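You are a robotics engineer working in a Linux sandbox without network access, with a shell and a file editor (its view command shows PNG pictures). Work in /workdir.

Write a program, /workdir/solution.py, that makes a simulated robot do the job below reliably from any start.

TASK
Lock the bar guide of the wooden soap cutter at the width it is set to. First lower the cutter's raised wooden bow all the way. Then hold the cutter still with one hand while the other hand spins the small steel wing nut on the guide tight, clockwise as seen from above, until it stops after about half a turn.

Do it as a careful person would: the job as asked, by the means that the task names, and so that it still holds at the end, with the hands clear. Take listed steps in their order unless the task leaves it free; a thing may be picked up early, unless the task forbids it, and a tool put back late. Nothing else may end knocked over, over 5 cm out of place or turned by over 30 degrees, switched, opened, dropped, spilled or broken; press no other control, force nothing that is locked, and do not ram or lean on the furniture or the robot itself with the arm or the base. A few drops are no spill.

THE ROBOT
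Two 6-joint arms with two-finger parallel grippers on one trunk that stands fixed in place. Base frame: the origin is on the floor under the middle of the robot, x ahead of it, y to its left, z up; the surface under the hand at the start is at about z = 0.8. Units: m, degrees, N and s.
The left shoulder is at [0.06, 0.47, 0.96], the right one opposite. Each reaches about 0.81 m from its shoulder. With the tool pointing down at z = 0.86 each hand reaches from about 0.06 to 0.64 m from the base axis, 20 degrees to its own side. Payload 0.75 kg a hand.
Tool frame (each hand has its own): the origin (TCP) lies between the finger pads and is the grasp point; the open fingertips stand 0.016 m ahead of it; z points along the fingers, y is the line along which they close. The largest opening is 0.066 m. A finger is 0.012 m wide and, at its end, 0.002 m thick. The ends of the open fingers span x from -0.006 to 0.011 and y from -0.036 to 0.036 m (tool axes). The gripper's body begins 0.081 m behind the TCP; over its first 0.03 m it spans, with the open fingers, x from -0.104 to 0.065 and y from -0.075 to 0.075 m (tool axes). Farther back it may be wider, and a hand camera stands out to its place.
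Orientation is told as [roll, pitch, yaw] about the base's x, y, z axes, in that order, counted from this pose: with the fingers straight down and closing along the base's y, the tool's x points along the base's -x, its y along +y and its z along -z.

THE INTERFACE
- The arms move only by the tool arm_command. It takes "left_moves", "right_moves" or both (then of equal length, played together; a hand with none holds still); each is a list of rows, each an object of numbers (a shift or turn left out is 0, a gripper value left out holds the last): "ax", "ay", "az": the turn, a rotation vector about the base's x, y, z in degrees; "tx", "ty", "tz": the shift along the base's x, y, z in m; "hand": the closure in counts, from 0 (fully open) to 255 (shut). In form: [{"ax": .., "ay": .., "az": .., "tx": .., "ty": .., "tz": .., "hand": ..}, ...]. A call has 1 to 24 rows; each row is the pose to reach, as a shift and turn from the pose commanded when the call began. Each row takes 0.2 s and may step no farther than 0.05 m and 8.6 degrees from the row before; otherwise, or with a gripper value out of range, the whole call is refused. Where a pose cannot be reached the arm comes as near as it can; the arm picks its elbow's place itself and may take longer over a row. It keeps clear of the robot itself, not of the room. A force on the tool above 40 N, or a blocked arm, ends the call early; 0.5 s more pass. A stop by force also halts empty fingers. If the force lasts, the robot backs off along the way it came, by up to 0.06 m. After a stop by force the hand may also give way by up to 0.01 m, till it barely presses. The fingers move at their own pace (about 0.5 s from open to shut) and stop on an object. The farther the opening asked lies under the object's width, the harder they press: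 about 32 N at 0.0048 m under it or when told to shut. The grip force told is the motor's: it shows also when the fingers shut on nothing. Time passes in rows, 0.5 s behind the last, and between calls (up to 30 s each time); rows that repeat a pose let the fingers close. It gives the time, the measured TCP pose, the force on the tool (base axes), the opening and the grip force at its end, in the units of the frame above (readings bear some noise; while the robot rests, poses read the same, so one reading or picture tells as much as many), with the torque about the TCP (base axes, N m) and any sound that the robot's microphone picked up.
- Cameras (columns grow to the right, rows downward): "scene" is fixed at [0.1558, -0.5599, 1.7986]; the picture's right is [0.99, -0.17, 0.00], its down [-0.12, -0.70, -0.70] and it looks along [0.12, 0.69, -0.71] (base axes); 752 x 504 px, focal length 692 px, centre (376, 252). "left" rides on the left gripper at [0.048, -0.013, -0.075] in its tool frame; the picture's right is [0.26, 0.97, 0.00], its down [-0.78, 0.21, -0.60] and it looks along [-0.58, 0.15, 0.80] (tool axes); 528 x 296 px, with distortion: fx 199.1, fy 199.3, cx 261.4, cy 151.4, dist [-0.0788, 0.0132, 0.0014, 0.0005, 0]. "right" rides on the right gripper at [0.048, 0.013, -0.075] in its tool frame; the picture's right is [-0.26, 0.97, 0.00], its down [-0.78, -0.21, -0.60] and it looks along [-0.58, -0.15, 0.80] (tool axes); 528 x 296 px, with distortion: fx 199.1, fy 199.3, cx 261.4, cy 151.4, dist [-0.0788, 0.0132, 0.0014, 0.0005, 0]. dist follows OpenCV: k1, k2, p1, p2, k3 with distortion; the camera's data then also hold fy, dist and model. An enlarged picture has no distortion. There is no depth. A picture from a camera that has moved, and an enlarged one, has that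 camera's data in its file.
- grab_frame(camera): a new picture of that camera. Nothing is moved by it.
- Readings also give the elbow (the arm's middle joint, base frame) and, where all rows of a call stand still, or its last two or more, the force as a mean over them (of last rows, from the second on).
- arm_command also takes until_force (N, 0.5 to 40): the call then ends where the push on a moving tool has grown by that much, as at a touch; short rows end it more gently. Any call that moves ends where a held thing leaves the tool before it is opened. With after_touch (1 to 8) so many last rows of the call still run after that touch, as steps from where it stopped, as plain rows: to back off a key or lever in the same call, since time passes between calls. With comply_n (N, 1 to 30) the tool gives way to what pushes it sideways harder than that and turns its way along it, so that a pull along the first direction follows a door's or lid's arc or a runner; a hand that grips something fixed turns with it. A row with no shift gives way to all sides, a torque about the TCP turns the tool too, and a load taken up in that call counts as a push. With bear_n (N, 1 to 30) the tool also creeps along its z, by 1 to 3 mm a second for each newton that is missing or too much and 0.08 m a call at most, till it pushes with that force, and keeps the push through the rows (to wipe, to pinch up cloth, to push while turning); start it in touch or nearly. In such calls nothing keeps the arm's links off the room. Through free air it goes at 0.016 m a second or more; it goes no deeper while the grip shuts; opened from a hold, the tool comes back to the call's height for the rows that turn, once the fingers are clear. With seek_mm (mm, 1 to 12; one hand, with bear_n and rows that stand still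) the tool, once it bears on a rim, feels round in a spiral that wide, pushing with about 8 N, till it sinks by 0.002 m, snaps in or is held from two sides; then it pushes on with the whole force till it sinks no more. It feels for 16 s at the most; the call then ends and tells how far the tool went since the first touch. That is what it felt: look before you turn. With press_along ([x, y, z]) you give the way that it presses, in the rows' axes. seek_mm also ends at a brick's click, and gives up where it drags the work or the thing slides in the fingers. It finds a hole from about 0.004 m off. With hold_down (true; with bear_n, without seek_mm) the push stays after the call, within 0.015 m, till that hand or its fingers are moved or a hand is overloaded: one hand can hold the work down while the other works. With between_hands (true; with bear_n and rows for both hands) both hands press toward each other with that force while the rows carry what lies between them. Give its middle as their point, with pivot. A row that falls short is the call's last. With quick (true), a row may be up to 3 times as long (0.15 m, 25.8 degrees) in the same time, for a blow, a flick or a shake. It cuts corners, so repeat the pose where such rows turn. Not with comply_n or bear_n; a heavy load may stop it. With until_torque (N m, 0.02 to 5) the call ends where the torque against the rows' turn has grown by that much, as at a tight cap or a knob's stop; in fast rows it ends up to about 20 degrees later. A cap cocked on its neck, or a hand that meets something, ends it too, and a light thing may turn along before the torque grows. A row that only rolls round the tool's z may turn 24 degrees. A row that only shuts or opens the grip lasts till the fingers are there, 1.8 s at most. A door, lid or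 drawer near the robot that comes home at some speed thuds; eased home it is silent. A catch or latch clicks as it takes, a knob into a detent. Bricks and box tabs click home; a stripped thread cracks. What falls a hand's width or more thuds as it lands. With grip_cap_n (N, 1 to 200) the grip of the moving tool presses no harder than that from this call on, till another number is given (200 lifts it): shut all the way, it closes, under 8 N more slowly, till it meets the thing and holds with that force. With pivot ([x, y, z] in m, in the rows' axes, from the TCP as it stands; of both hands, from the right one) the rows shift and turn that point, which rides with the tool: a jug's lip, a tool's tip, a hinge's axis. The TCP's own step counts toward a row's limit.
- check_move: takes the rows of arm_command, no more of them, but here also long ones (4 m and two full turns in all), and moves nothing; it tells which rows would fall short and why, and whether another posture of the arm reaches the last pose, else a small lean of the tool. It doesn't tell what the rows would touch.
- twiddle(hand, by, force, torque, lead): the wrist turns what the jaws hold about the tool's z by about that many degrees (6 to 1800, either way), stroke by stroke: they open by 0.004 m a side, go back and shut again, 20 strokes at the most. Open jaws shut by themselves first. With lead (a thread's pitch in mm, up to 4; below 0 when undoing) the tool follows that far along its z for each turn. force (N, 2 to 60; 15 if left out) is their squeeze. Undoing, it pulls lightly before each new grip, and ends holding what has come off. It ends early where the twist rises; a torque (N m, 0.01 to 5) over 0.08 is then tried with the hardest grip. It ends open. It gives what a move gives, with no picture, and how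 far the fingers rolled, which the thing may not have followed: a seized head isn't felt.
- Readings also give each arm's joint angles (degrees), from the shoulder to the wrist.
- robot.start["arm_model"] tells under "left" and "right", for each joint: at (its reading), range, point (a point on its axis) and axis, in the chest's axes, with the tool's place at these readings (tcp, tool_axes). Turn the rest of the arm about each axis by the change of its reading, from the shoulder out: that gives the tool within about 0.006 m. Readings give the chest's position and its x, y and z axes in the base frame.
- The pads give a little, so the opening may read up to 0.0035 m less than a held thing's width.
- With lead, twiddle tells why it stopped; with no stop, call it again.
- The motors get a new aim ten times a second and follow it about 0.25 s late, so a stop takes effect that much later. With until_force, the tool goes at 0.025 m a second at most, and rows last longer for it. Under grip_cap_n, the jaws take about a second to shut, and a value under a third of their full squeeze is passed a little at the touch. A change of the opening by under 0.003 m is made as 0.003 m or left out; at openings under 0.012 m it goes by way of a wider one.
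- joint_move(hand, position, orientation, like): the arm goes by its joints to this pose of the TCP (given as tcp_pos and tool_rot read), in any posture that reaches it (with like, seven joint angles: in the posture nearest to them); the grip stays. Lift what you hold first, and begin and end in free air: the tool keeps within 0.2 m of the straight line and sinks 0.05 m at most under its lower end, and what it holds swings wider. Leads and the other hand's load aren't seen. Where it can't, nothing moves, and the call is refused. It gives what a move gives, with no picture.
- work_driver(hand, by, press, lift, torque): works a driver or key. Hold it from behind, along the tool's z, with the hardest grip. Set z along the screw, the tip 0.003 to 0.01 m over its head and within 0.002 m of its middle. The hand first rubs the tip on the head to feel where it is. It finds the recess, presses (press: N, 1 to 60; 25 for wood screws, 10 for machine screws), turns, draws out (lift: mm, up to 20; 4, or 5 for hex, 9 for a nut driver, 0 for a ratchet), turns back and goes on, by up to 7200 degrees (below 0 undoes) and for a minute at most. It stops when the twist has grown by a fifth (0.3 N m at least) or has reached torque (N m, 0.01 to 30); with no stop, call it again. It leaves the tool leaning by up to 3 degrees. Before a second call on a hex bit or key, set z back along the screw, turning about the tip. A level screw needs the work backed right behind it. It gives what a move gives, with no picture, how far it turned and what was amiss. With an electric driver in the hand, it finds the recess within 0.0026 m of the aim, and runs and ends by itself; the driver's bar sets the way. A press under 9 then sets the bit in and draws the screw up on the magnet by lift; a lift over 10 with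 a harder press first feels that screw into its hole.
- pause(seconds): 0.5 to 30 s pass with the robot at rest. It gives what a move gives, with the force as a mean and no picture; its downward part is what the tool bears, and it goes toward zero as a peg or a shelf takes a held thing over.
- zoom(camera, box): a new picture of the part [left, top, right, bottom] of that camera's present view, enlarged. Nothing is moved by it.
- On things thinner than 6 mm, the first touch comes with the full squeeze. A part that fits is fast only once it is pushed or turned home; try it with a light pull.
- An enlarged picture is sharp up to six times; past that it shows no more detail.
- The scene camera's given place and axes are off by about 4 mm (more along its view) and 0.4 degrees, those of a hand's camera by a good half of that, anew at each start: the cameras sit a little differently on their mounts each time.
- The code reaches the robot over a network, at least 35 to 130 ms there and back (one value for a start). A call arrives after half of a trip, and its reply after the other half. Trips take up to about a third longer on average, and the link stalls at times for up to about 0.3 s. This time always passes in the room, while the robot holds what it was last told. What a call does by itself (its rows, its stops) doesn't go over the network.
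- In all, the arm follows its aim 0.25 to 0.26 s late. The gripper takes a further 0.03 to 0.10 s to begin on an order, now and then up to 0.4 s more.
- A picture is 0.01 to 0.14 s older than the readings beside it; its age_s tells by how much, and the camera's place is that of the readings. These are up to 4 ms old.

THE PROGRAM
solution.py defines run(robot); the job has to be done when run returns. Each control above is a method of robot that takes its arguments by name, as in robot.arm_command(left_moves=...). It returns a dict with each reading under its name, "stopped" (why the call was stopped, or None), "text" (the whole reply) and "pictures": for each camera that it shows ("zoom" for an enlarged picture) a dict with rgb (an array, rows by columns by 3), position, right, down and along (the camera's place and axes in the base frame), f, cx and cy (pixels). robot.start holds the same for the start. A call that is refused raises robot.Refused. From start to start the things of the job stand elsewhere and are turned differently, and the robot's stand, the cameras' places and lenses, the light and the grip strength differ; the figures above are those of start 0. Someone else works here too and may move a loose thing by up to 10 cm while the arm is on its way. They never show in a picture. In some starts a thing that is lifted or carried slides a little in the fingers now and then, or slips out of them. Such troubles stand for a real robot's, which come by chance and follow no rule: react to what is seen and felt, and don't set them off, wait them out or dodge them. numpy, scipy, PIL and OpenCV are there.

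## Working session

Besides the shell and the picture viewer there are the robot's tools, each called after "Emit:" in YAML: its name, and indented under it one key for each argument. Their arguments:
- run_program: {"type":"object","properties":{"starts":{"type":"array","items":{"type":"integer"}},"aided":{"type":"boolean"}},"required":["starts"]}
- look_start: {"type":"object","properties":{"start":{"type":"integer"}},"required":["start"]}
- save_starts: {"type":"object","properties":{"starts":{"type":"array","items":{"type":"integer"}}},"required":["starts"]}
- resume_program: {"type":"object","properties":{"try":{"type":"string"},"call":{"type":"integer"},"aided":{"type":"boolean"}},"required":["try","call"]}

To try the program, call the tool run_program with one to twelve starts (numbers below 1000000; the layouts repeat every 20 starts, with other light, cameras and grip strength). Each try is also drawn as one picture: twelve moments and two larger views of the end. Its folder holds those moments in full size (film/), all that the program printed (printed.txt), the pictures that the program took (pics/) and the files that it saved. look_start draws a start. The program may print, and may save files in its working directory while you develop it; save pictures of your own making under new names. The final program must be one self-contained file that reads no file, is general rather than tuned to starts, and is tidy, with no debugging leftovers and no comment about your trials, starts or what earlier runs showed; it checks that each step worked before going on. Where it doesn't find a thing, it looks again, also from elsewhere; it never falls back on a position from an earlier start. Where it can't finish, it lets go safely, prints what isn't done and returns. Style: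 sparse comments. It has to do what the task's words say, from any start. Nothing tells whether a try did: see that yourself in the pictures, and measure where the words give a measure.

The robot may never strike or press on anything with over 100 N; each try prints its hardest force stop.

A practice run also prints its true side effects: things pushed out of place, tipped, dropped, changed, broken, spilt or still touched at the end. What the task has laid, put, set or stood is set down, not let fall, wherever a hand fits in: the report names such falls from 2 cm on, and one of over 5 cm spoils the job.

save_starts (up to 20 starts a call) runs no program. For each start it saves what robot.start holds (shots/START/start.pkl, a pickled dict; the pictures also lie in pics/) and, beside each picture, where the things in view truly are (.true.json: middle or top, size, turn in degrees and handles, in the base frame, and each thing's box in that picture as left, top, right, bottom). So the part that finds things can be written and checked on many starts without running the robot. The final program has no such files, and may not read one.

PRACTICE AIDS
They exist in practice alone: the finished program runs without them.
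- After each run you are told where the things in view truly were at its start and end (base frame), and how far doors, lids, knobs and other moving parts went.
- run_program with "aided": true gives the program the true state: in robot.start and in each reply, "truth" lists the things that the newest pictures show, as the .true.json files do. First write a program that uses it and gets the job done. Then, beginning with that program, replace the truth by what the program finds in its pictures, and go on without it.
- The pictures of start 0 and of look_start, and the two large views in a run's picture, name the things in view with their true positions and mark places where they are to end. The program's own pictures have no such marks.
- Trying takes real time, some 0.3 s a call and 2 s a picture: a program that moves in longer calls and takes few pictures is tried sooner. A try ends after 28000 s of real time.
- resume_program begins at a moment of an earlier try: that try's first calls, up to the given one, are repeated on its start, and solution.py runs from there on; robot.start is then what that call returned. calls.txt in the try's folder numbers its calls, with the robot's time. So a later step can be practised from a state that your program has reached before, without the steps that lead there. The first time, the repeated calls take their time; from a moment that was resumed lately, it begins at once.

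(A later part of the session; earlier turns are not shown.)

Emit:
run_program:
  starts: [12,14,15,16,17,18,19,23,24,26]
  aided: true

```text
start 12: the program ran to its end; ended at 162 s after 122 calls; force stops 0; side effects: none; picture: runs/016_start12/film.png
truly, at the start (base frame, m): cutter bow middle [0.513, 0.08, 0.948], turned to 68.0 degrees (shut 0.0, open 68.0); wooden soap cutter middle [0.38, 0.15, 0.858], turned -89.0 degrees; wing nut middle [0.391, -0.008, 0.854], turned to 180.0 degrees (shut 0.0, open 360.0)
truly, at the end (base frame, m): cutter bow middle [0.386, 0.08, 0.919], turned to -0.0 degrees (shut 0.0, open 68.0); wooden soap cutter middle [0.381, 0.153, 0.858], turned -89.0 degrees; wing nut middle [0.391, -0.006, 0.854], turned to 0.0 degrees (shut 0.0, open 360.0); steel measuring tablespoon middle [0.542, 0.539, 0.804], turned -82.0 degrees; silicone loaf mould middle [0.548, -0.563, 0.835], turned -89.0 degrees
truly, parts that move: cutter bow turns from 0 (shut) to 68 (open) degrees: 68 at the start, -0 to 68 on the way, -0 at the end; wing nut turns from 0 (shut) to 360 (open) degrees: 180 at the start, -0 to 180 on the way, 0 at the end
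Setback: the wing nut is not to be seen
The bow is down and the wing nut is tight.

start 14: the program ran to its end; ended at 108 s after 85 calls; force stops 0; side effects: none; picture: runs/016_start14/film.png
truly, at the start (base frame, m): cutter bow middle [0.479, 0.117, 0.948], turned to 68.0 degrees (shut 0.0, open 68.0); wooden soap cutter middle [0.354, 0.2, 0.858], turned -94.0 degrees; wing nut middle [0.35, 0.041, 0.854], turned to 180.0 degrees (shut 0.0, open 360.0); silicone loaf mould middle [0.548, -0.563, 0.835], turned -89.0 degrees
truly, at the end (base frame, m): cutter bow middle [0.352, 0.127, 0.919], turned to -0.0 degrees (shut 0.0, open 68.0); wooden soap cutter middle [0.353, 0.2, 0.858], turned -94.0 degrees; wing nut middle [0.35, 0.041, 0.854], turned to 0.0 degrees (shut 0.0, open 360.0); silicone loaf mould middle [0.548, -0.563, 0.835], turned -89.0 degrees
truly, parts that move: cutter bow turns from 0 (shut) to 68 (open) degrees: 68 at the start, -0 to 68 on the way, -0 at the end; wing nut turns from 0 (shut) to 360 (open) degrees: 180 at the start, -0 to 180 on the way, 0 at the end; mixing disc turns from 0 (shut) to 360 (open) degrees: 0 at the start, 0 to 0 on the way, 0 at the end; kitchen scale tare button slides from 0 (shut) to 2 (open) mm: -0 at the start, -0 to -0 on the way, -0 at the end
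The bow is down and the wing nut is tight.

start 15: the program ran to its end; ended at 119 s after 88 calls; force stops 0; side effects: none; picture: runs/016_start15/film.png
truly, at the start (base frame, m): cutter bow middle [0.262, -0.056, 0.948], turned to 68.0 degrees (shut 0.0, open 68.0); wooden soap cutter middle [0.405, -0.101, 0.858], turned 102.0 degrees; wing nut middle [0.365, 0.052, 0.854], turned to 180.0 degrees (shut 0.0, open 360.0)
truly, at the end (base frame, m): cutter bow middle [0.386, -0.031, 0.919], turned to -0.0 degrees (shut 0.0, open 68.0); wooden soap cutter middle [0.405, -0.101, 0.858], turned 102.0 degrees; wing nut middle [0.365, 0.052, 0.854], turned to 0.0 degrees (shut 0.0, open 360.0)
truly, parts that move: cutter bow turns from 0 (shut) to 68 (open) degrees: 68 at the start, -0 to 68 on the way, -0 at the end; wing nut turns from 0 (shut) to 360 (open) degrees: 180 at the start, -0 to 180 on the way, 0 at the end
The bow is down and the wing nut is tight.

start 16: the program ran to its end; ended at 119 s after 92 calls; force stops 0; side effects: none; picture: runs/016_start16/film.png
truly, at the start (base frame, m): cutter bow middle [0.495, -0.077, 0.948], turned to 68.0 degrees (shut 0.0, open 68.0); wooden soap cutter middle [0.361, -0.01, 0.858], turned -87.0 degrees; wing nut middle [0.377, -0.168, 0.854], turned to 180.0 degrees (shut 0.0, open 360.0)
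truly, at the end (base frame, m): cutter bow middle [0.369, -0.083, 0.919], turned to -0.0 degrees (shut 0.0, open 68.0); wooden soap cutter middle [0.36, -0.011, 0.858], turned -87.0 degrees; wing nut middle [0.377, -0.169, 0.854], turned to 0.0 degrees (shut 0.0, open 360.0); silicone loaf mould middle [0.548, -0.513, 0.835], turned -89.0 degrees; steel measuring tablespoon middle [0.542, 0.589, 0.804], turned -82.0 degrees
truly, parts that move: cutter bow turns from 0 (shut) to 68 (open) degrees: 68 at the start, -0 to 68 on the way, -0 at the end; wing nut turns from 0 (shut) to 360 (open) degrees: 180 at the start, -0 to 180 on the way, 0 at the end; mixing disc turns from 0 (shut) to 360 (open) degrees: 0 at the start, 0 to 0 on the way, 0 at the end
The bow is down and the wing nut is tight.

start 17: the program ran to its end; ended at 125 s after 107 calls; force stops 0; side effects: none; picture: runs/016_start17/film.png
truly, at the start (base frame, m): cutter bow middle [0.302, 0.076, 0.948], turned to 68.0 degrees (shut 0.0, open 68.0); wooden soap cutter middle [0.432, 0.0, 0.858], turned 89.0 degrees; wing nut middle [0.427, 0.159, 0.854], turned to 180.0 degrees (shut 0.0, open 360.0)
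truly, at the end (base frame, m): cutter bow middle [0.429, 0.073, 0.919], turned to -0.0 degrees (shut 0.0, open 68.0); wooden soap cutter middle [0.432, 0.0, 0.858], turned 89.0 degrees; wing nut middle [0.426, 0.159, 0.854], turned to 0.0 degrees (shut 0.0, open 360.0)
truly, parts that move: cutter bow turns from 0 (shut) to 68 (open) degrees: 68 at the start, -0 to 68 on the way, -0 at the end; wing nut turns from 0 (shut) to 360 (open) degrees: 180 at the start, -0 to 180 on the way, 0 at the end; mixing disc turns from 0 (shut) to 360 (open) degrees: 0 at the start, 0 to 0 on the way, 0 at the end
The bow is down and the wing nut is tight.

start 18: the program ran to its end; ended at 117 s after 90 calls; force stops 0; side effects: none; picture: runs/016_start18/film.png
truly, at the start (base frame, m): cutter bow middle [0.452, 0.018, 0.948], turned to 68.0 degrees (shut 0.0, open 68.0); wooden soap cutter middle [0.329, 0.103, 0.858], turned -95.0 degrees; wing nut middle [0.322, -0.056, 0.854], turned to 180.0 degrees (shut 0.0, open 360.0)
truly, at the end (base frame, m): cutter bow middle [0.326, 0.03, 0.919], turned to -0.0 degrees (shut 0.0, open 68.0); wooden soap cutter middle [0.328, 0.103, 0.858], turned -95.0 degrees; wing nut middle [0.322, -0.056, 0.854], turned to 0.0 degrees (shut 0.0, open 360.0); silicone loaf mould middle [0.548, -0.563, 0.835], turned -89.0 degrees
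truly, parts that move: cutter bow turns from 0 (shut) to 68 (open) degrees: 68 at the start, -0 to 68 on the way, -0 at the end; wing nut turns from 0 (shut) to 360 (open) degrees: 180 at the start, -0 to 180 on the way, 0 at the end; mixing disc turns from 0 (shut) to 360 (open) degrees: 0 at the start, 0 to 0 on the way, 0 at the end
The bow is down and the wing nut is tight.

start 19: the program ran to its end; ended at 143 s after 125 calls; force stops 0; side effects: none; picture: runs/016_start19/film.png
truly, at the start (base frame, m): cutter bow middle [0.28, -0.052, 0.948], turned to 68.0 degrees (shut 0.0, open 68.0); wooden soap cutter middle [0.398, -0.144, 0.858], turned 81.0 degrees; wing nut middle [0.414, 0.014, 0.854], turned to 180.0 degrees (shut 0.0, open 360.0)
truly, at the end (base frame, m): cutter bow middle [0.407, -0.073, 0.919], turned to -0.0 degrees (shut 0.0, open 68.0); wooden soap cutter middle [0.399, -0.145, 0.858], turned 80.0 degrees; wing nut middle [0.417, 0.013, 0.854], turned to 0.0 degrees (shut 0.0, open 360.0)
truly, parts that move: cutter bow turns from 0 (shut) to 68 (open) degrees: 68 at the start, -0 to 68 on the way, -0 at the end; wing nut turns from 0 (shut) to 360 (open) degrees: 180 at the start, -0 to 180 on the way, 0 at the end
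The bow is down and the wing nut is tight.

start 23: the program ran to its end; ended at 107 s after 87 calls; force stops 0; side effects: none; picture: runs/016_start23/film.png
truly, at the start (base frame, m): cutter bow middle [0.496, 0.178, 0.948], turned to 68.0 degrees (shut 0.0, open 68.0); wooden soap cutter middle [0.365, 0.25, 0.858], turned -90.0 degrees; wing nut middle [0.373, 0.092, 0.854], turned to 180.0 degrees (shut 0.0, open 360.0); silicone loaf mould middle [0.548, -0.563, 0.835], turned -89.0 degrees
truly, at the end (base frame, m): cutter bow middle [0.37, 0.18, 0.919], turned to -0.0 degrees (shut 0.0, open 68.0); wooden soap cutter middle [0.365, 0.253, 0.858], turned -90.0 degrees; wing nut middle [0.375, 0.094, 0.854], turned to 0.0 degrees (shut 0.0, open 360.0); steel measuring tablespoon middle [0.542, 0.539, 0.804], turned -82.0 degrees; silicone loaf mould middle [0.548, -0.563, 0.835], turned -89.0 degrees
truly, parts that move: cutter bow turns from 0 (shut) to 68 (open) degrees: 68 at the start, -0 to 68 on the way, -0 at the end; wing nut turns from 0 (shut) to 360 (open) degrees: 180 at the start, -0 to 180 on the way, 0 at the end; alcohol spray bottle trigger turns from 0 (shut) to 20 (open) degrees: -0 at the start, -0 to -0 on the way, -0 at the end; turbo button slides from 0 (shut) to 2 (open) mm: -0 at the start, -0 to -0 on the way, -0 at the end; blend button slides from 0 (shut) to 2 (open) mm: -0 at the start, -0 to -0 on the way, -0 at the end; kitchen scale tare button slides from 0 (shut) to 2 (open) mm: -0 at the start, -0 to -0 on the way, -0 at the end
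The bow is down and the wing nut is tight.

start 24: the program ran to its end; ended at 121 s after 97 calls; force stops 0; side effects: none; picture: runs/016_start24/film.png
truly, at the start (base frame, m): cutter bow middle [0.582, -0.031, 0.948], turned to 68.0 degrees (shut 0.0, open 68.0); wooden soap cutter middle [0.454, 0.048, 0.858], turned -93.0 degrees; wing nut middle [0.455, -0.111, 0.854], turned to 180.0 degrees (shut 0.0, open 360.0)
truly, at the end (base frame, m): cutter bow middle [0.456, -0.025, 0.919], turned to -0.0 degrees (shut 0.0, open 68.0); wooden soap cutter middle [0.454, 0.048, 0.858], turned -93.0 degrees; wing nut middle [0.456, -0.111, 0.854], turned to 0.0 degrees (shut 0.0, open 360.0)
truly, parts that move: cutter bow turns from 0 (shut) to 68 (open) degrees: 68 at the start, -0 to 68 on the way, -0 at the end; wing nut turns from 0 (shut) to 360 (open) degrees: 180 at the start, -0 to 180 on the way, 0 at the end; mixing disc turns from 0 (shut) to 360 (open) degrees: 0 at the start, 0 to 0 on the way, 0 at the end; alcohol spray bottle trigger turns from 0 (shut) to 20 (open) degrees: -0 at the start, -0 to -0 on the way, -0 at the end; kitchen scale tare button slides from 0 (shut) to 2 (open) mm: -0 at the start, -0 to -0 on the way, -0 at the end
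The bow is down and the wing nut is tight.

start 26: the program ran to its end; ended at 113 s after 93 calls; force stops 0; side effects: none; picture: runs/016_start26/film.png
truly, at the start (base frame, m): cutter bow middle [0.5, 0.19, 0.948], turned to 68.0 degrees (shut 0.0, open 68.0); wooden soap cutter middle [0.371, 0.268, 0.858], turned -92.0 degrees; wing nut middle [0.374, 0.109, 0.854], turned to 180.0 degrees (shut 0.0, open 360.0); silicone loaf mould middle [0.598, -0.513, 0.835], turned -89.0 degrees
truly, at the end (base frame, m): cutter bow middle [0.373, 0.196, 0.919], turned to -0.0 degrees (shut 0.0, open 68.0); wooden soap cutter middle [0.371, 0.269, 0.858], turned -91.0 degrees; wing nut middle [0.375, 0.111, 0.854], turned to 0.0 degrees (shut 0.0, open 360.0)
truly, parts that move: cutter bow turns from 0 (shut) to 68 (open) degrees: 68 at the start, -0 to 68 on the way, -0 at the end; wing nut turns from 0 (shut) to 360 (open) degrees: 180 at the start, -0 to 180 on the way, 0 at the end
The bow is down and the wing nut is tight.
```

```bash
cd /workdir; ls; ls dev; wc -l dev/*.py; cat dev/mk.sh; cat solution.py | head -30
```

```text
dev
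pics
runs
shots
solution.py
start0
__pycache__
base.py
dbg.py
devrun.py
hooks.py
lib.py
mfit.pkl
mfit.py
mk.sh
o.txt
p1_vision.py
p2_kin.py
p3_arm.py
p4_plan.py
p5_job.py
sm.sh
stats.py
t4.py
t5.py
t_hand.py
t_kin.py
t_mount.py
t_nutfit.py
t_nutfit2.py
t_nutopt.py
t_nuts.py
t_plan.py
t_plan2.py
t_scene.py
t_starts.py
t_tips.py
tri.py
    34 dev/base.py
    17 dev/dbg.py
     6 dev/devrun.py
    56 dev/hooks.py
   893 dev/lib.py
   125 dev/mfit.py
   352 dev/p1_vision.py
    68 dev/p2_kin.py
   103 dev/p3_arm.py
   109 dev/p4_plan.py
   261 dev/p5_job.py
     9 dev/stats.py
    14 dev/t4.py
    15 dev/t5.py
    13 dev/t_hand.py
    42 dev/t_kin.py
    38 dev/t_mount.py
    53 dev/t_nutfit.py
    35 dev/t_nutfit2.py
    30 dev/t_nutopt.py
     9 dev/t_nuts.py
    19 dev/t_plan.py
     7 dev/t_plan2.py
    11 dev/t_scene.py
     5 dev/t_starts.py
    16 dev/t_tips.py
    65 dev/tri.py
  2405 total
cd /workdir/dev; cat p1_vision.py p2_kin.py p3_arm.py p4_plan.py $(ls p5_job.py 2>/dev/null) > lib.py
import sys; sys.path.insert(0,'/workdir/dev')
import lib, hooks
def run(robot):
    hooks.install(robot)
    try: lib.run(robot)
    finally: hooks.save()
```

```bash
cd /workdir/dev; cat p1_vision.py
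```

```text
"""Lower the soap cutter's bow, hold the cutter by its fence and spin the wing nut tight."""
from collections import namedtuple
from dataclasses import dataclass, replace
from itertools import product

import cv2
import numpy as np
from scipy.ndimage import gaussian_filter1d, map_coordinates
from scipy.spatial.transform import Rotation

MM = 0.001
X, Y, Z = np.eye(3)
DOWN = np.diag([-1.0, 1.0, -1.0])
TABLE = 0.8


def turn(vector):
    """Rotation matrix of a rotation vector in degrees."""
    return Rotation.from_rotvec(vector, degrees=True).as_matrix()


def turn_vector(matrix):
    return Rotation.from_matrix(matrix).as_rotvec(degrees=True)


def norm(v):
    return np.linalg.norm(v, axis=-1)


def unit(v):
    return v / norm(v)[..., None]


def spin(axis, degrees):
    return turn(np.multiply.outer(degrees, axis).reshape(-1, 3)).reshape(np.shape(degrees) + (3, 3))


def grid(*axes):
    return np.array(np.meshgrid(*axes, indexing="ij"), float).reshape(len(axes), -1).T


def centred(angle, period):
    return (angle + period / 2) % period - period / 2


# ---------------------------------------------------------------- the cutter's shape
# Its frame: origin on the table under the nut, x along the bed to the guide's end, y to the hinge.

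HINGE = np.array([-89, 81, 40]) * MM
NUT = np.array([0, 0, 58.5]) * MM
BOW_RAISED = 68.0
ROUNDING = 2 * MM
Part = namedtuple("Part", "centre size lean kind")
PARTS = [
    Part((-221.7, -1.0, 32.2), (263, 126, 27.6), (0, 0, 0), "board"),
    Part((-224.1, 54.5, 78.0), (258, 15.4, 76), (0, 0, 0), "board"),
    Part((-24.6, -1.0, 32.2), (122.7, 125.6, 27.6), (0, 0, 0), "board"),
    Part((-96.2, -8.5, 10.2), (62, 203, 20.4), (0, 0, 0), "foot"),
    Part((-304.0, 0.0, 10.2), (58, 164, 20.4), (0, 0, 0), "foot"),
    Part((-105.5, 81.0, 35.0), (11.5, 27, 30), (0, 0, 0), "board"),
    Part((-72.2, 81.0, 35.0), (11.5, 27, 30), (0, 0, 0), "board"),
    Part((-88.6, 80.6, 105.3), (19, 17, 151), (0, 0, 0), "bow"),
    Part((-83.5, -8.1, 142.7), (17.7, 188.7, 32), (5.1, 0.3, 1.8), "bow"),
    Part((-85.3, -84.4, 78.5), (24, 12, 112), (-2.8, 3.6, 0), "bow"),
]
FENCE, BEAM = 1, 8
CENTRES = np.array([p.centre for p in PARTS]) * MM
HALVES = np.array([p.size for p in PARTS]) * MM / 2
LEANS = turn([p.lean for p in PARTS])
IN_BOW = np.array([p.kind == "bow" for p in PARTS])
IS_FOOT = np.array([p.kind == "foot" for p in PARTS])
CORNERS = np.array(list(product((-1, 1), repeat=3)))


def edge_samples():
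    """Points along all edges, in their part's axes: part, point and the two face normals."""
    rows = []
    for part, axis, a, b in product(range(len(PARTS)), range(3), (-1, 1), (-1, 1)):
        span = HALVES[part, axis] - (16 * MM if IS_FOOT[part] else 4 * MM)
        along, first, second = np.roll(np.eye(3), -axis, axis=0) * [[1], [a], [b]]
        for t in np.linspace(-span, span, max(0, int(span / (2.5 * MM)) + 1)):
            rows.append((part, t * along + (first + second) * (HALVES[part] - ROUNDING), first, second))
    return [np.array(column) for column in zip(*rows)]


EDGE_PART, *EDGE_VECTORS = edge_samples()


@dataclass(frozen=True)
class Cutter:
    axes: np.ndarray
    origin: np.ndarray
    bow: float
    support: float = 0.0
    edges: int = 0
    bow_edges: int = 0

    @property
    def evidence(self):
        return self.edges * self.support

    def point(self, local):
        return self.origin + local @ self.axes.T

    def boxes(self):
        swing = turn(-self.bow * X)
        centres = np.where(IN_BOW[:, None], (CENTRES - HINGE) @ swing.T + HINGE, CENTRES)
        return self.point(centres), self.axes @ np.where(IN_BOW[:, None, None], swing @ LEANS, LEANS)

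    def corners(self):
        centres, axes = self.boxes()
        return centres[:, None] + np.einsum("bij,bkj->bki", axes, CORNERS * HALVES[:, None])

    def in_boxes(self, points):
        centres, axes = self.boxes()
        return np.einsum("...bi,bij->...bj", points[..., None, :] - centres, axes)

    def distance(self, points):
        """Distance from each point to each part."""
        return norm(np.maximum(np.abs(self.in_boxes(points)) - HALVES, 0))

    def outline(self, eye):
        """Outline points in sight of the eye: place, outward direction and part."""
        centres, axes = self.boxes()
        points, first, second = (np.einsum("nij,nj->ni", axes[EDGE_PART], v) for v in EDGE_VECTORS)
        points = points + centres[EDGE_PART]
        a, b = ((eye - points) * first).sum(1), ((eye - points) * second).sum(1)
        rim = a * b < 0
        outward = unit(first * np.abs(b)[:, None] + second * np.abs(a)[:, None])[rim]
        points = points[rim] + ROUNDING * outward
        start = self.in_boxes(points + 1.5 * MM * outward)
        ray = self.in_boxes(eye) - start + 1e-12
        near, far = (-HALVES - start) / ray, (HALVES - start) / ray
        enter, leave = np.minimum(near, far).max(2), np.maximum(near, far).min(2)
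        free = ~(leave > np.maximum(enter, 0)).any(1)
        return points[free], outward[free], EDGE_PART[rim][free]

    def moved(self, vector=np.zeros(3), shift=np.zeros(3), about=None):
        about = self.origin if about is None else about
        spin = turn(vector)
        return replace(self, axes=spin @ self.axes, origin=about + spin @ (self.origin - about) + shift)


# ---------------------------------------------------------------- seeing

class View:
    def __init__(self, picture, correction=0.0):
        self.eye = np.array(picture["position"], float) + correction
        self.axes = np.array([picture[k] for k in ("right", "down", "along")], float)
        self.focal = np.array([picture["f"], picture.get("fy", picture["f"])])
        self.centre = np.array([picture["cx"], picture["cy"]]) - 0.5
        self.lens = picture.get("dist", np.zeros(5))
        rgb = cv2.GaussianBlur(picture["rgb"].astype(np.float32), (0, 0), 0.7) + 8
        self.size = np.array(rgb.shape[1::-1])
        red, green, blue = np.moveaxis(rgb, 2, 0)
        yellow = np.minimum((red + green) / 2, 1.6 * green)
        blue = blue * np.clip(np.percentile(yellow / blue, 20), 0.9, 1.2)
        self.light, self.tint = rgb.mean(2), yellow - blue
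        self.shade, self.warmth = np.log(self.light), np.log(yellow / blue)
        self.wood = np.clip((self.warmth - 0.35) / 0.4, 0, 1)
        self.black = ((rgb.max(2) < 0.42 * np.percentile(rgb, 95)) & (self.warmth < 0.3)).astype(np.float32)

    def project(self, points):
        local = (points - self.eye) @ self.axes.T
        flat = local[..., :2] / np.maximum(local[..., 2:], 5 * MM)
        r2 = np.minimum((flat ** 2).sum(-1, keepdims=True), 4)
        return self.centre + self.focal * flat * (1 + self.lens[0] * r2 + self.lens[1] * r2 ** 2)

    def ray(self, pixel):
        flat = bent = (pixel - self.centre) / self.focal
        for _ in range(6):
            r2 = min(flat @ flat, 4)
            flat = bent / (1 + self.lens[0] * r2 + self.lens[1] * r2 ** 2)
        return unit(np.append(flat, 1) @ self.axes)

    def on_level(self, pixel, height):
        ray = self.ray(pixel)
        return self.eye + ray * (height - self.eye[2]) / min(ray[2], -0.05)

    def holds(self, pixels):
        return ((pixels > 1) & (pixels < self.size - 2)).all(-1)

    def sample(self, image, pixels):
        return map_coordinates(image, [pixels[..., 1], pixels[..., 0]], order=1, mode="nearest")

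    def contrast(self, points, along, gap):
        """The step in shade and in warmth across lines through the points, from their right to their left."""
        pixels = self.project(points)
        left = gap * unit((self.project(points + 0.1 * MM * along) - pixels)[..., ::-1] * [1, -1] + 1e-9)
        return np.stack([self.sample(image, pixels + left) - self.sample(image, pixels - left)
                         for image in (self.shade, self.warmth)], -1)


def best_shift(view, cutter, reach, shrink=3):
    """Score and picture shift, of up to reach pixels, that lay the cutter's shape best on the wood."""
    wood = cv2.resize(view.wood - 0.25 * (1 - view.black), None, fx=1 / shrink, fy=1 / shrink,
                      interpolation=cv2.INTER_AREA)
    pad = reach // shrink
    shape = np.zeros(np.array(wood.shape) + 2 * pad, np.uint8)
    for corners in cutter.corners()[~IS_FOOT]:
        dense = (corners[:, None, None] + np.linspace(0, 1, 9)[:, None]
                 * (corners[None, :, None] - corners[:, None, None])).reshape(-1, 3)
        dense = dense[unit(dense - view.eye) @ view.axes[2] > 0.35]
        if len(dense):
            pixels = np.round((view.project(dense) + 0.5) / shrink - 0.5 + pad).astype(np.int32)
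            cv2.fillConvexPoly(shape, cv2.convexHull(pixels), 1)
    scores = cv2.matchTemplate(shape.astype(np.float32), wood, cv2.TM_CCORR)
    _, score, _, where = cv2.minMaxLoc(scores)
    return score, (pad - np.array(where)) * shrink


def find_edges(view, cutter, reach):
    """For each outline point in the picture: how far outward, in pixels, the strongest edge lies."""
    points, outward, parts = cutter.outline(view.eye)
    pixels = view.project(points)
    slopes = np.stack([view.project(points + 0.1 * MM * e) - pixels for e in (X, Y, Z)], 1) / (0.1 * MM)
    along = np.einsum("ni,nij->nj", np.cross(outward, points - view.eye), slopes)
    normal = unit(along[:, ::-1] * [1, -1] + 1e-12)
    normal *= np.sign(np.einsum("ni,nij,nj->n", outward, slopes, normal))[:, None]
    steps = np.arange(-reach - 1, reach + 1.01, 0.5)
    line = pixels[:, None] + steps[:, None] * normal[:, None]
    shown = (view.holds(pixels) & ((points - view.eye) @ view.axes[2] > 0.03)
             & (IS_FOOT[parts] | (view.sample(view.black, pixels - (reach + 1) * normal) < 0.5)))
    tint, light = view.sample(view.tint, line), view.sample(view.light, line)
    tint_slope, light_slope = gaussian_filter1d([tint, light], 1.2, order=1, mode="nearest") * 2
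    strength = (1.5 * np.maximum(-tint_slope, 0) + 0.4 * np.abs(light_slope)) / (light.mean(1, keepdims=True) + 20)
    peak = np.argmax((strength * (1 - 0.4 * (steps / steps[-1]) ** 2))[:, 1:-1], 1) + 1
    before, top, after = (strength[np.arange(len(peak)), peak + k] for k in (-1, 0, 1))
    offset = steps[peak] + 0.25 * (before - after) / np.minimum(before + after - 2 * top, -1e-6)
    weight = np.clip((top - 0.02) / 0.08, 0, 1) * (top >= before) * (top >= after)
    gradient = np.einsum("nij,nj->ni", slopes, normal)
    return [v[shown] for v in (points, gradient, np.clip(offset, -reach, reach), weight, parts)]


def fit(view, cutter, about, spread, reaches=(12, 8, 6, 4, 3, 2, 2)):
    """Fit the outline to the edges; spread limits the turn (degrees), the shift and the bow's angle."""
    total, stiffness = np.zeros(7), np.diag(1 / np.square(spread))
    for reach in reaches:
        points, gradient, offset, weight, parts = find_edges(view, cutter, reach)
        swing = np.cross(points - cutter.point(HINGE), cutter.axes[:, 0]) * IN_BOW[parts, None]
        slope = np.column_stack([np.radians(np.cross(points - about, gradient)), gradient,
                                 np.radians((swing * gradient).sum(1))])
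        step = np.zeros(7)
        for width in np.geomspace(reach, max(0.6, reach / 5), 5):
            trust = 0.3 * weight / (1 + ((offset - slope @ step) / width) ** 2) ** 2 / max(1, reach / 4) ** 2
            step = np.linalg.solve(slope.T @ (trust[:, None] * slope) + stiffness,
                                   slope.T @ (trust * offset) - stiffness @ total)
        total += step
        cutter = replace(cutter.moved(step[:3], step[3:6], about), bow=cutter.bow + step[6])
    _, _, offset, weight, parts = find_edges(view, cutter, 4)
    hits = (np.abs(offset) < 1.3) & (weight > 0.3) & ~IS_FOOT[parts]
    return replace(cutter, support=hits.sum() / max((~IS_FOOT[parts]).sum(), 1), edges=hits.sum(),
                   bow_edges=hits[IN_BOW[parts]].sum())


def best_of(fits):
    return max(fits, key=lambda cutter: cutter.evidence, default=None)


def fit_on_table(view, cutter):
    return fit(view, cutter, cutter.origin, [0.5, 0.5, 10, 0.05, 0.05, 0.005, 10])


def search(view, hint=None):
    """Best fit of the cutter anywhere on the table, its bow at any angle, or None."""
    blobs = cv2.morphologyEx((view.wood > 0.7).astype(np.uint8), cv2.MORPH_CLOSE, np.ones((7, 7), np.uint8))
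    _, _, stats, middles = cv2.connectedComponentsWithStats(blobs)
    seeds = [view.on_level(middles[i], TABLE + 0.05) for i in np.argsort(-stats[1:, 4]) + 1 if stats[i, 4] > 150]
    seeds = [s for s in seeds if 0.05 < s[0] < 0.9 and abs(s[1]) < 0.7][:2]
    middle = np.array([-0.13, 0, 0.05])

    def slide(cutter, reach):
        score, shift = best_shift(view, cutter, reach)
        old = cutter.point(middle)
        return score, cutter.moved(shift=view.on_level(view.project(old) + shift, old[2]) - old)

    guesses = []
    for seed, yaw, bow in product(seeds, range(0, 360, 8), (0, BOW_RAISED)):
        axes = turn(yaw * Z)
        guesses.append(slide(slide(Cutter(axes, seed - axes @ middle, bow), 150)[1], 30))
    guesses.sort(key=lambda g: -g[0])
    found = best_of(fit_on_table(view, fit_on_table(view, guess)) for _, guess in guesses[:8])
    return best_of(fit_on_table(view, replace(guess, bow=bow))
                   for guess in (found, hint) if guess for bow in np.linspace(0, BOW_RAISED, 7))


def fit_from_hand(view, cutter, tcp, reach=45):
    """The cutter's pose as a hand's camera sees it, which takes in that arm's hidden errors."""
    spread = [4, 4, 4, 0.012, 0.012, 0.012, 3]
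    guesses = [cutter]
    if reach:
        _, shift = best_shift(view, cutter, reach)
        old, new = view.ray(view.project(tcp)), view.ray(view.project(tcp) + shift)
        guesses.append(cutter.moved(np.degrees(np.cross(old, new)), about=view.eye))
    return best_of(fit(view, fit(view, guess, tcp, spread), tcp, spread, (4, 3, 2, 2)) for guess in guesses)


def ring(radius, height, count):
    """Points and directions of a level circle about the nut's axis."""
    spokes = spin(Z, np.linspace(0, 360, count, endpoint=False)) @ X
    return (radius * spokes + height * Z) * MM, np.cross(Z, spokes)


def rod(start, end, eye, count):
    """Points and directions of both sides of a wing's rounded rim."""
    points = np.linspace(start, end, count, axis=-2) * MM
    along = np.broadcast_to(unit(end - start)[..., None, :], points.shape)
    side = 1.4 * MM * unit(np.cross(along, points - eye))
    return join([(points + side, along), (points - side, along)])


def join(lines):
    return [np.concatenate(column, -2) for column in zip(*lines)]


def fit_nut(view, cutter):
    """The cutter shifted so that its nut fits a close picture, the wings' angle, and how well they fit."""
    def scores(lines, shifts):
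        steps = view.contrast(cutter.point(lines[0]) + shifts[..., None, :], lines[1] @ cutter.axes.T, 1.5)
        return np.tanh(2.5 * norm(steps)).mean(-1)

    sight = np.array([*view.axes[:2], unit(cutter.point(NUT) - view.eye)]) * MM
    washer_hub_stud = join([ring(11, 47.5, 36), ring(5, 56.7, 8), ring(2.6, 67.5, 8)])
    for aside, deep in ((np.linspace(-7, 7, 47), (-4, 0, 4)), (np.linspace(-0.3, 0.3, 5), range(-3, 4))):
        shifts = grid(aside, aside, deep) @ sight
        fits = scores(washer_hub_stud, shifts)
        cutter = cutter.moved(shift=shifts[fits.argmax()])
    angles = np.arange(0, 180, 1.5)
    eye = (view.eye - cutter.origin) @ cutter.axes
    lines = [[np.broadcast_to(v, angles.shape + v.shape) for v in ring(2.6, 67.5, 12)]]
    for wing in (spin(Z, angles) @ X, -spin(Z, angles) @ X):
        lines += [rod(4 * wing + 63 * Z, 12.5 * wing + 63 * Z, eye, 9), rod(13 * wing + 52 * Z, 13 * wing + 61 * Z, eye, 4)]
    aside = np.linspace(-1.8, 1.8, 13)
    wing_fits = scores(join(lines), (grid(aside, aside, [0]) @ sight)[:, None]).max(0)
    return cutter, angles[wing_fits.argmax()], min(fits.max(), wing_fits.max())


def mount_error(view, tool, opening):
    """How far a hand's camera sits from its given place, in the tool's axes, by the outline of the open fingers."""
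    corners = np.array([(11.8, 6, 1), (8.4, 0.2, 16), (-1.6, 0.1, 16), (-3.6, 0, 1)]) * MM + opening / 2 * Y
    lines = []
    for finger in (corners[::-1], corners * [1, -1, 1]):
        for start, end in zip(finger, finger[1:]):
            lines.append((start + np.linspace(0.1, 0.9, 8)[:, None] * (end - start), np.tile(unit(end - start), (8, 1))))
    points, along = (v @ tool.axes.T for v in join(lines))
    error = np.zeros(3)
    for reach, count in ((7, 15), (1, 9)):
        errors = error + grid(*[np.linspace(-reach, reach, count)] * 3) * MM
        steps = view.contrast(tool.place + points - (errors @ tool.axes.T)[:, None], along, 1.0)
        fits = np.tanh(2 * steps[..., 0]).mean(-1)
        error = errors[fits.argmax()]
    return error if fits.max() > 0.55 else np.zeros(3)
```

```bash
cd /workdir/dev; cat p2_kin.py p3_arm.py
```

```text
# ---------------------------------------------------------------- the arms' shape

Pose = namedtuple("Pose", "place axes")
UPPER_ARM, FOREARM, HAND_LENGTH = 0.3058, 0.30, 0.2
STRAIGHT_WRIST = turn(90 * Y)
# Base, shoulder (from upright), elbow (from straight), forearm roll, wrist bend, tool roll.
LOWEST = np.array([-110, -60, 18, -120, 20, -172])
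HIGHEST = np.array([110, 76, 155, 120, 123, 172])
# Balls in the tool's axes (x, y, z, radius): rail, camera, the box opposite it, motor.
BODY = np.array([(x, y, -94, 14) for x in (-11, 11) for y in range(-63, 64, 18)]
                + [(50, -13, -85, 17), (50, 13, -85, 17), (32, 0, -92, 14), (-42, 0, -120, 20)]
                + [(x, y, z, 18) for x, z in ((-89, -115), (-68, -125)) for y in (-11, 11)]
                + [(0, 0, z, 34) for z in (-130, -165, -200)]) * MM
FINGER = np.array([(4, 2, 12, 4), (3, 4, 0, 6), (2, 6, -14, 8), (1, 8, -30, 11)]
                  + [(x, 11, z, 13) for x in (-10, 10) for z in (-50, -70)]) * MM


def joints_for(shoulder, pose):
    """Joint angles, elbow up, for one pose or an array of poses."""
    wrist = pose.place - HAND_LENGTH * pose.axes[..., 2] - shoulder
    length = np.clip(norm(wrist), 0.05, UPPER_ARM + FOREARM)
    rise = np.arctan2(wrist[..., 2], norm(wrist[..., :2]))
    upper, fore = (np.arccos(np.clip((a * a + length ** 2 - b * b) / (2 * a * length), -1, 1))
                   for a, b in ((UPPER_ARM, FOREARM), (FOREARM, UPPER_ARM)))
    base = np.arctan2(wrist[..., 1], wrist[..., 0])
    forearm = spin(Z, np.degrees(base)) @ spin(Y, np.degrees(fore - rise))
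    m = forearm.swapaxes(-1, -2) @ pose.axes @ STRAIGHT_WRIST.T
    return np.degrees(np.stack([base, np.pi / 2 - rise - upper, upper + fore, np.arctan2(m[..., 1, 0], -m[..., 2, 0]),
                                np.arccos(np.clip(m[..., 0, 0], -1, 1)), np.arctan2(m[..., 0, 1], m[..., 0, 2])], -1))


def pose_for(shoulder, joints):
    base, lift, elbow, roll, bend, twist = np.moveaxis(joints, -1, 0)
    upper = spin(Z, base) @ spin(Y, lift - 90)
    fore = upper @ spin(Y, elbow)
    axes = fore @ spin(X, roll) @ spin(Y, bend) @ spin(X, twist) @ STRAIGHT_WRIST
    return Pose(shoulder + UPPER_ARM * upper[..., 0] + FOREARM * fore[..., 0] + HAND_LENGTH * axes[..., 2], axes)


def joint_room(joints):
    """Degrees left to the nearest joint limit."""
    return np.minimum(joints - LOWEST, HIGHEST - joints).min(-1)


def ease(joints):
    """Like joint_room, but wary of a stretched elbow, at which the joints' friction reads as a large force."""
    return np.minimum(joint_room(joints), joints[..., 2] - 30)


def hand_balls(pose, opening=None):
    """Centres and radii of the hand's balls; with the fingers if their opening is given."""
    balls = BODY
    if opening is not None:
        finger = FINGER + [0, opening / 2, 0, 0]
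        balls = np.vstack([BODY, finger, finger * [1, -1, 1, 1]])
    return pose.place[..., None, :] + np.einsum("...ij,nj->...ni", pose.axes, balls[:, :3]), balls[:, 3]


def lowest_point(pose):
    centres, radii = hand_balls(pose)
    return (centres[..., 2] - radii).min(-1)


def clearance(cutter, pose, opening=None):
    centres, radii = hand_balls(pose, opening)
    return (np.minimum(cutter.distance(centres).min(-1), centres[..., 2] - TABLE) - radii).min(-1)


# ---------------------------------------------------------------- moving

OPEN = 0.066


class Setback(Exception):
    """A step went otherwise than it should."""


def between(start, end, share):
    return Pose(start.place + share * (end.place - start.place),
                turn(share * turn_vector(end.axes @ start.axes.T)) @ start.axes)


def backed_off(pose, distance):
    return Pose(pose.place - distance * pose.axes[..., 2], pose.axes)


def raised(pose, height):
    return Pose(pose.place + height * Z, pose.axes)


def rolled(pose, angle):
    return Pose(pose.place, pose.axes @ turn(angle * Z))


class Arm:
    """One arm: its readings, and its aim, which is the pose last commanded."""

    def __init__(self, robot, side):
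        self.robot, self.side = robot, side
        self.shoulder = np.array(robot.start["chest position"]) + robot.start["arm_model"][side]["point"][1]
        self.read(robot.start)
        self.aim = self.pose
        view = View(robot.start["pictures"][side])
        self.camera = Pose((view.eye - self.pose.place) @ self.pose.axes, view.axes @ self.pose.axes)
        self.mount = mount_error(view, self.pose, self.opening)

    def read(self, reply):
        angles = reply[self.side + "_tool_rot"]
        self.pose = Pose(np.array(reply[self.side + "_tcp_pos"]),
                         Rotation.from_euler("xyz", angles, degrees=True).as_matrix() @ DOWN)
        self.opening = reply[self.side + "_grip_width"]
        self.force = reply[self.side + "_wrist_force"]
        self.roll = self.joints(self.pose)[5]
        self.reply = reply

    @property
    def trail(self):
        return self.pose.place - self.aim.place

    def joints(self, pose):
        return joints_for(self.shoulder, pose)

    def aim_for(self, pose):
        """The aim that takes the tool to this pose if it trails as it does now."""
        return Pose(pose.place - self.trail, self.aim.axes @ self.pose.axes.T @ pose.axes)

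    def play(self, poses, opening=None, step=0.015, swing=7.0, **options):
        """Go through the poses; tells why the arm stopped early, if it did."""
        path = []
        for start, end in zip([self.aim] + poses, poses):
            rows = max(norm(end.place - start.place) / step, norm(turn_vector(end.axes @ start.axes.T)) / swing)
            path += [between(start, end, share) for share in np.linspace(0, 1, int(rows) + 2)[1:]]
        while path:
            call, path = path[:24], path[24:]
            moves = [[*(pose.place - self.aim.place), *turn_vector(pose.axes @ self.aim.axes.T)] for pose in call]
            rows = [dict(zip(("tx", "ty", "tz", "ax", "ay", "az"), map(float, move))) for move in moves]
            if opening is not None:
                rows[0]["hand"] = round(255 * (1 - opening / OPEN))
            self.read(self.robot.arm_command(**{self.side + "_moves": rows}, **options))
            self.aim = self.pose if self.reply["stopped"] else call[-1]
            if self.reply["stopped"]:
                break
        return self.reply["stopped"]

    def move(self, *arguments, **options):
        if stop := self.play(*arguments, **options):
            raise Setback(stop)

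    def move_by_joints(self, pose):
        """Unlike rows, this makes the aim known exactly."""
        angles = Rotation.from_matrix(pose.axes @ DOWN).as_euler("xyz", degrees=True)
        self.read(self.robot.joint_move(hand=self.side, position=pose.place.tolist(), orientation=angles.tolist()))
        self.aim = self.pose if self.reply["stopped"] else pose

    def view(self):
        return View(self.robot.grab_frame(camera=self.side)["pictures"][self.side], self.pose.axes @ self.mount)

    def close_view(self, point):
        view, half = self.view(), np.array([80, 45])
        middle = np.clip(view.project(point), half, view.size - half)
        box = [int(v) for v in (*(middle - half), *(middle + half))]
        return View(self.robot.zoom(camera=self.side, box=box)["pictures"]["zoom"], self.pose.axes @ self.mount)

    def sight(self, cutter, poses):
        """Share of the cutter's corners that the hand's camera would have in view beside the fingers."""
        corners = np.einsum("nki,nij->nkj", cutter.corners().reshape(-1, 3) - poses.place[:, None], poses.axes)
        right, down, ahead = np.moveaxis((corners - self.camera.place) @ self.camera.axes.T, -1, 0)
        aside = np.abs(right)
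        return ((aside < 1.3 * ahead) & (down > -0.75 * ahead) & (down < 0.3 * (ahead - aside))).mean(1)
```

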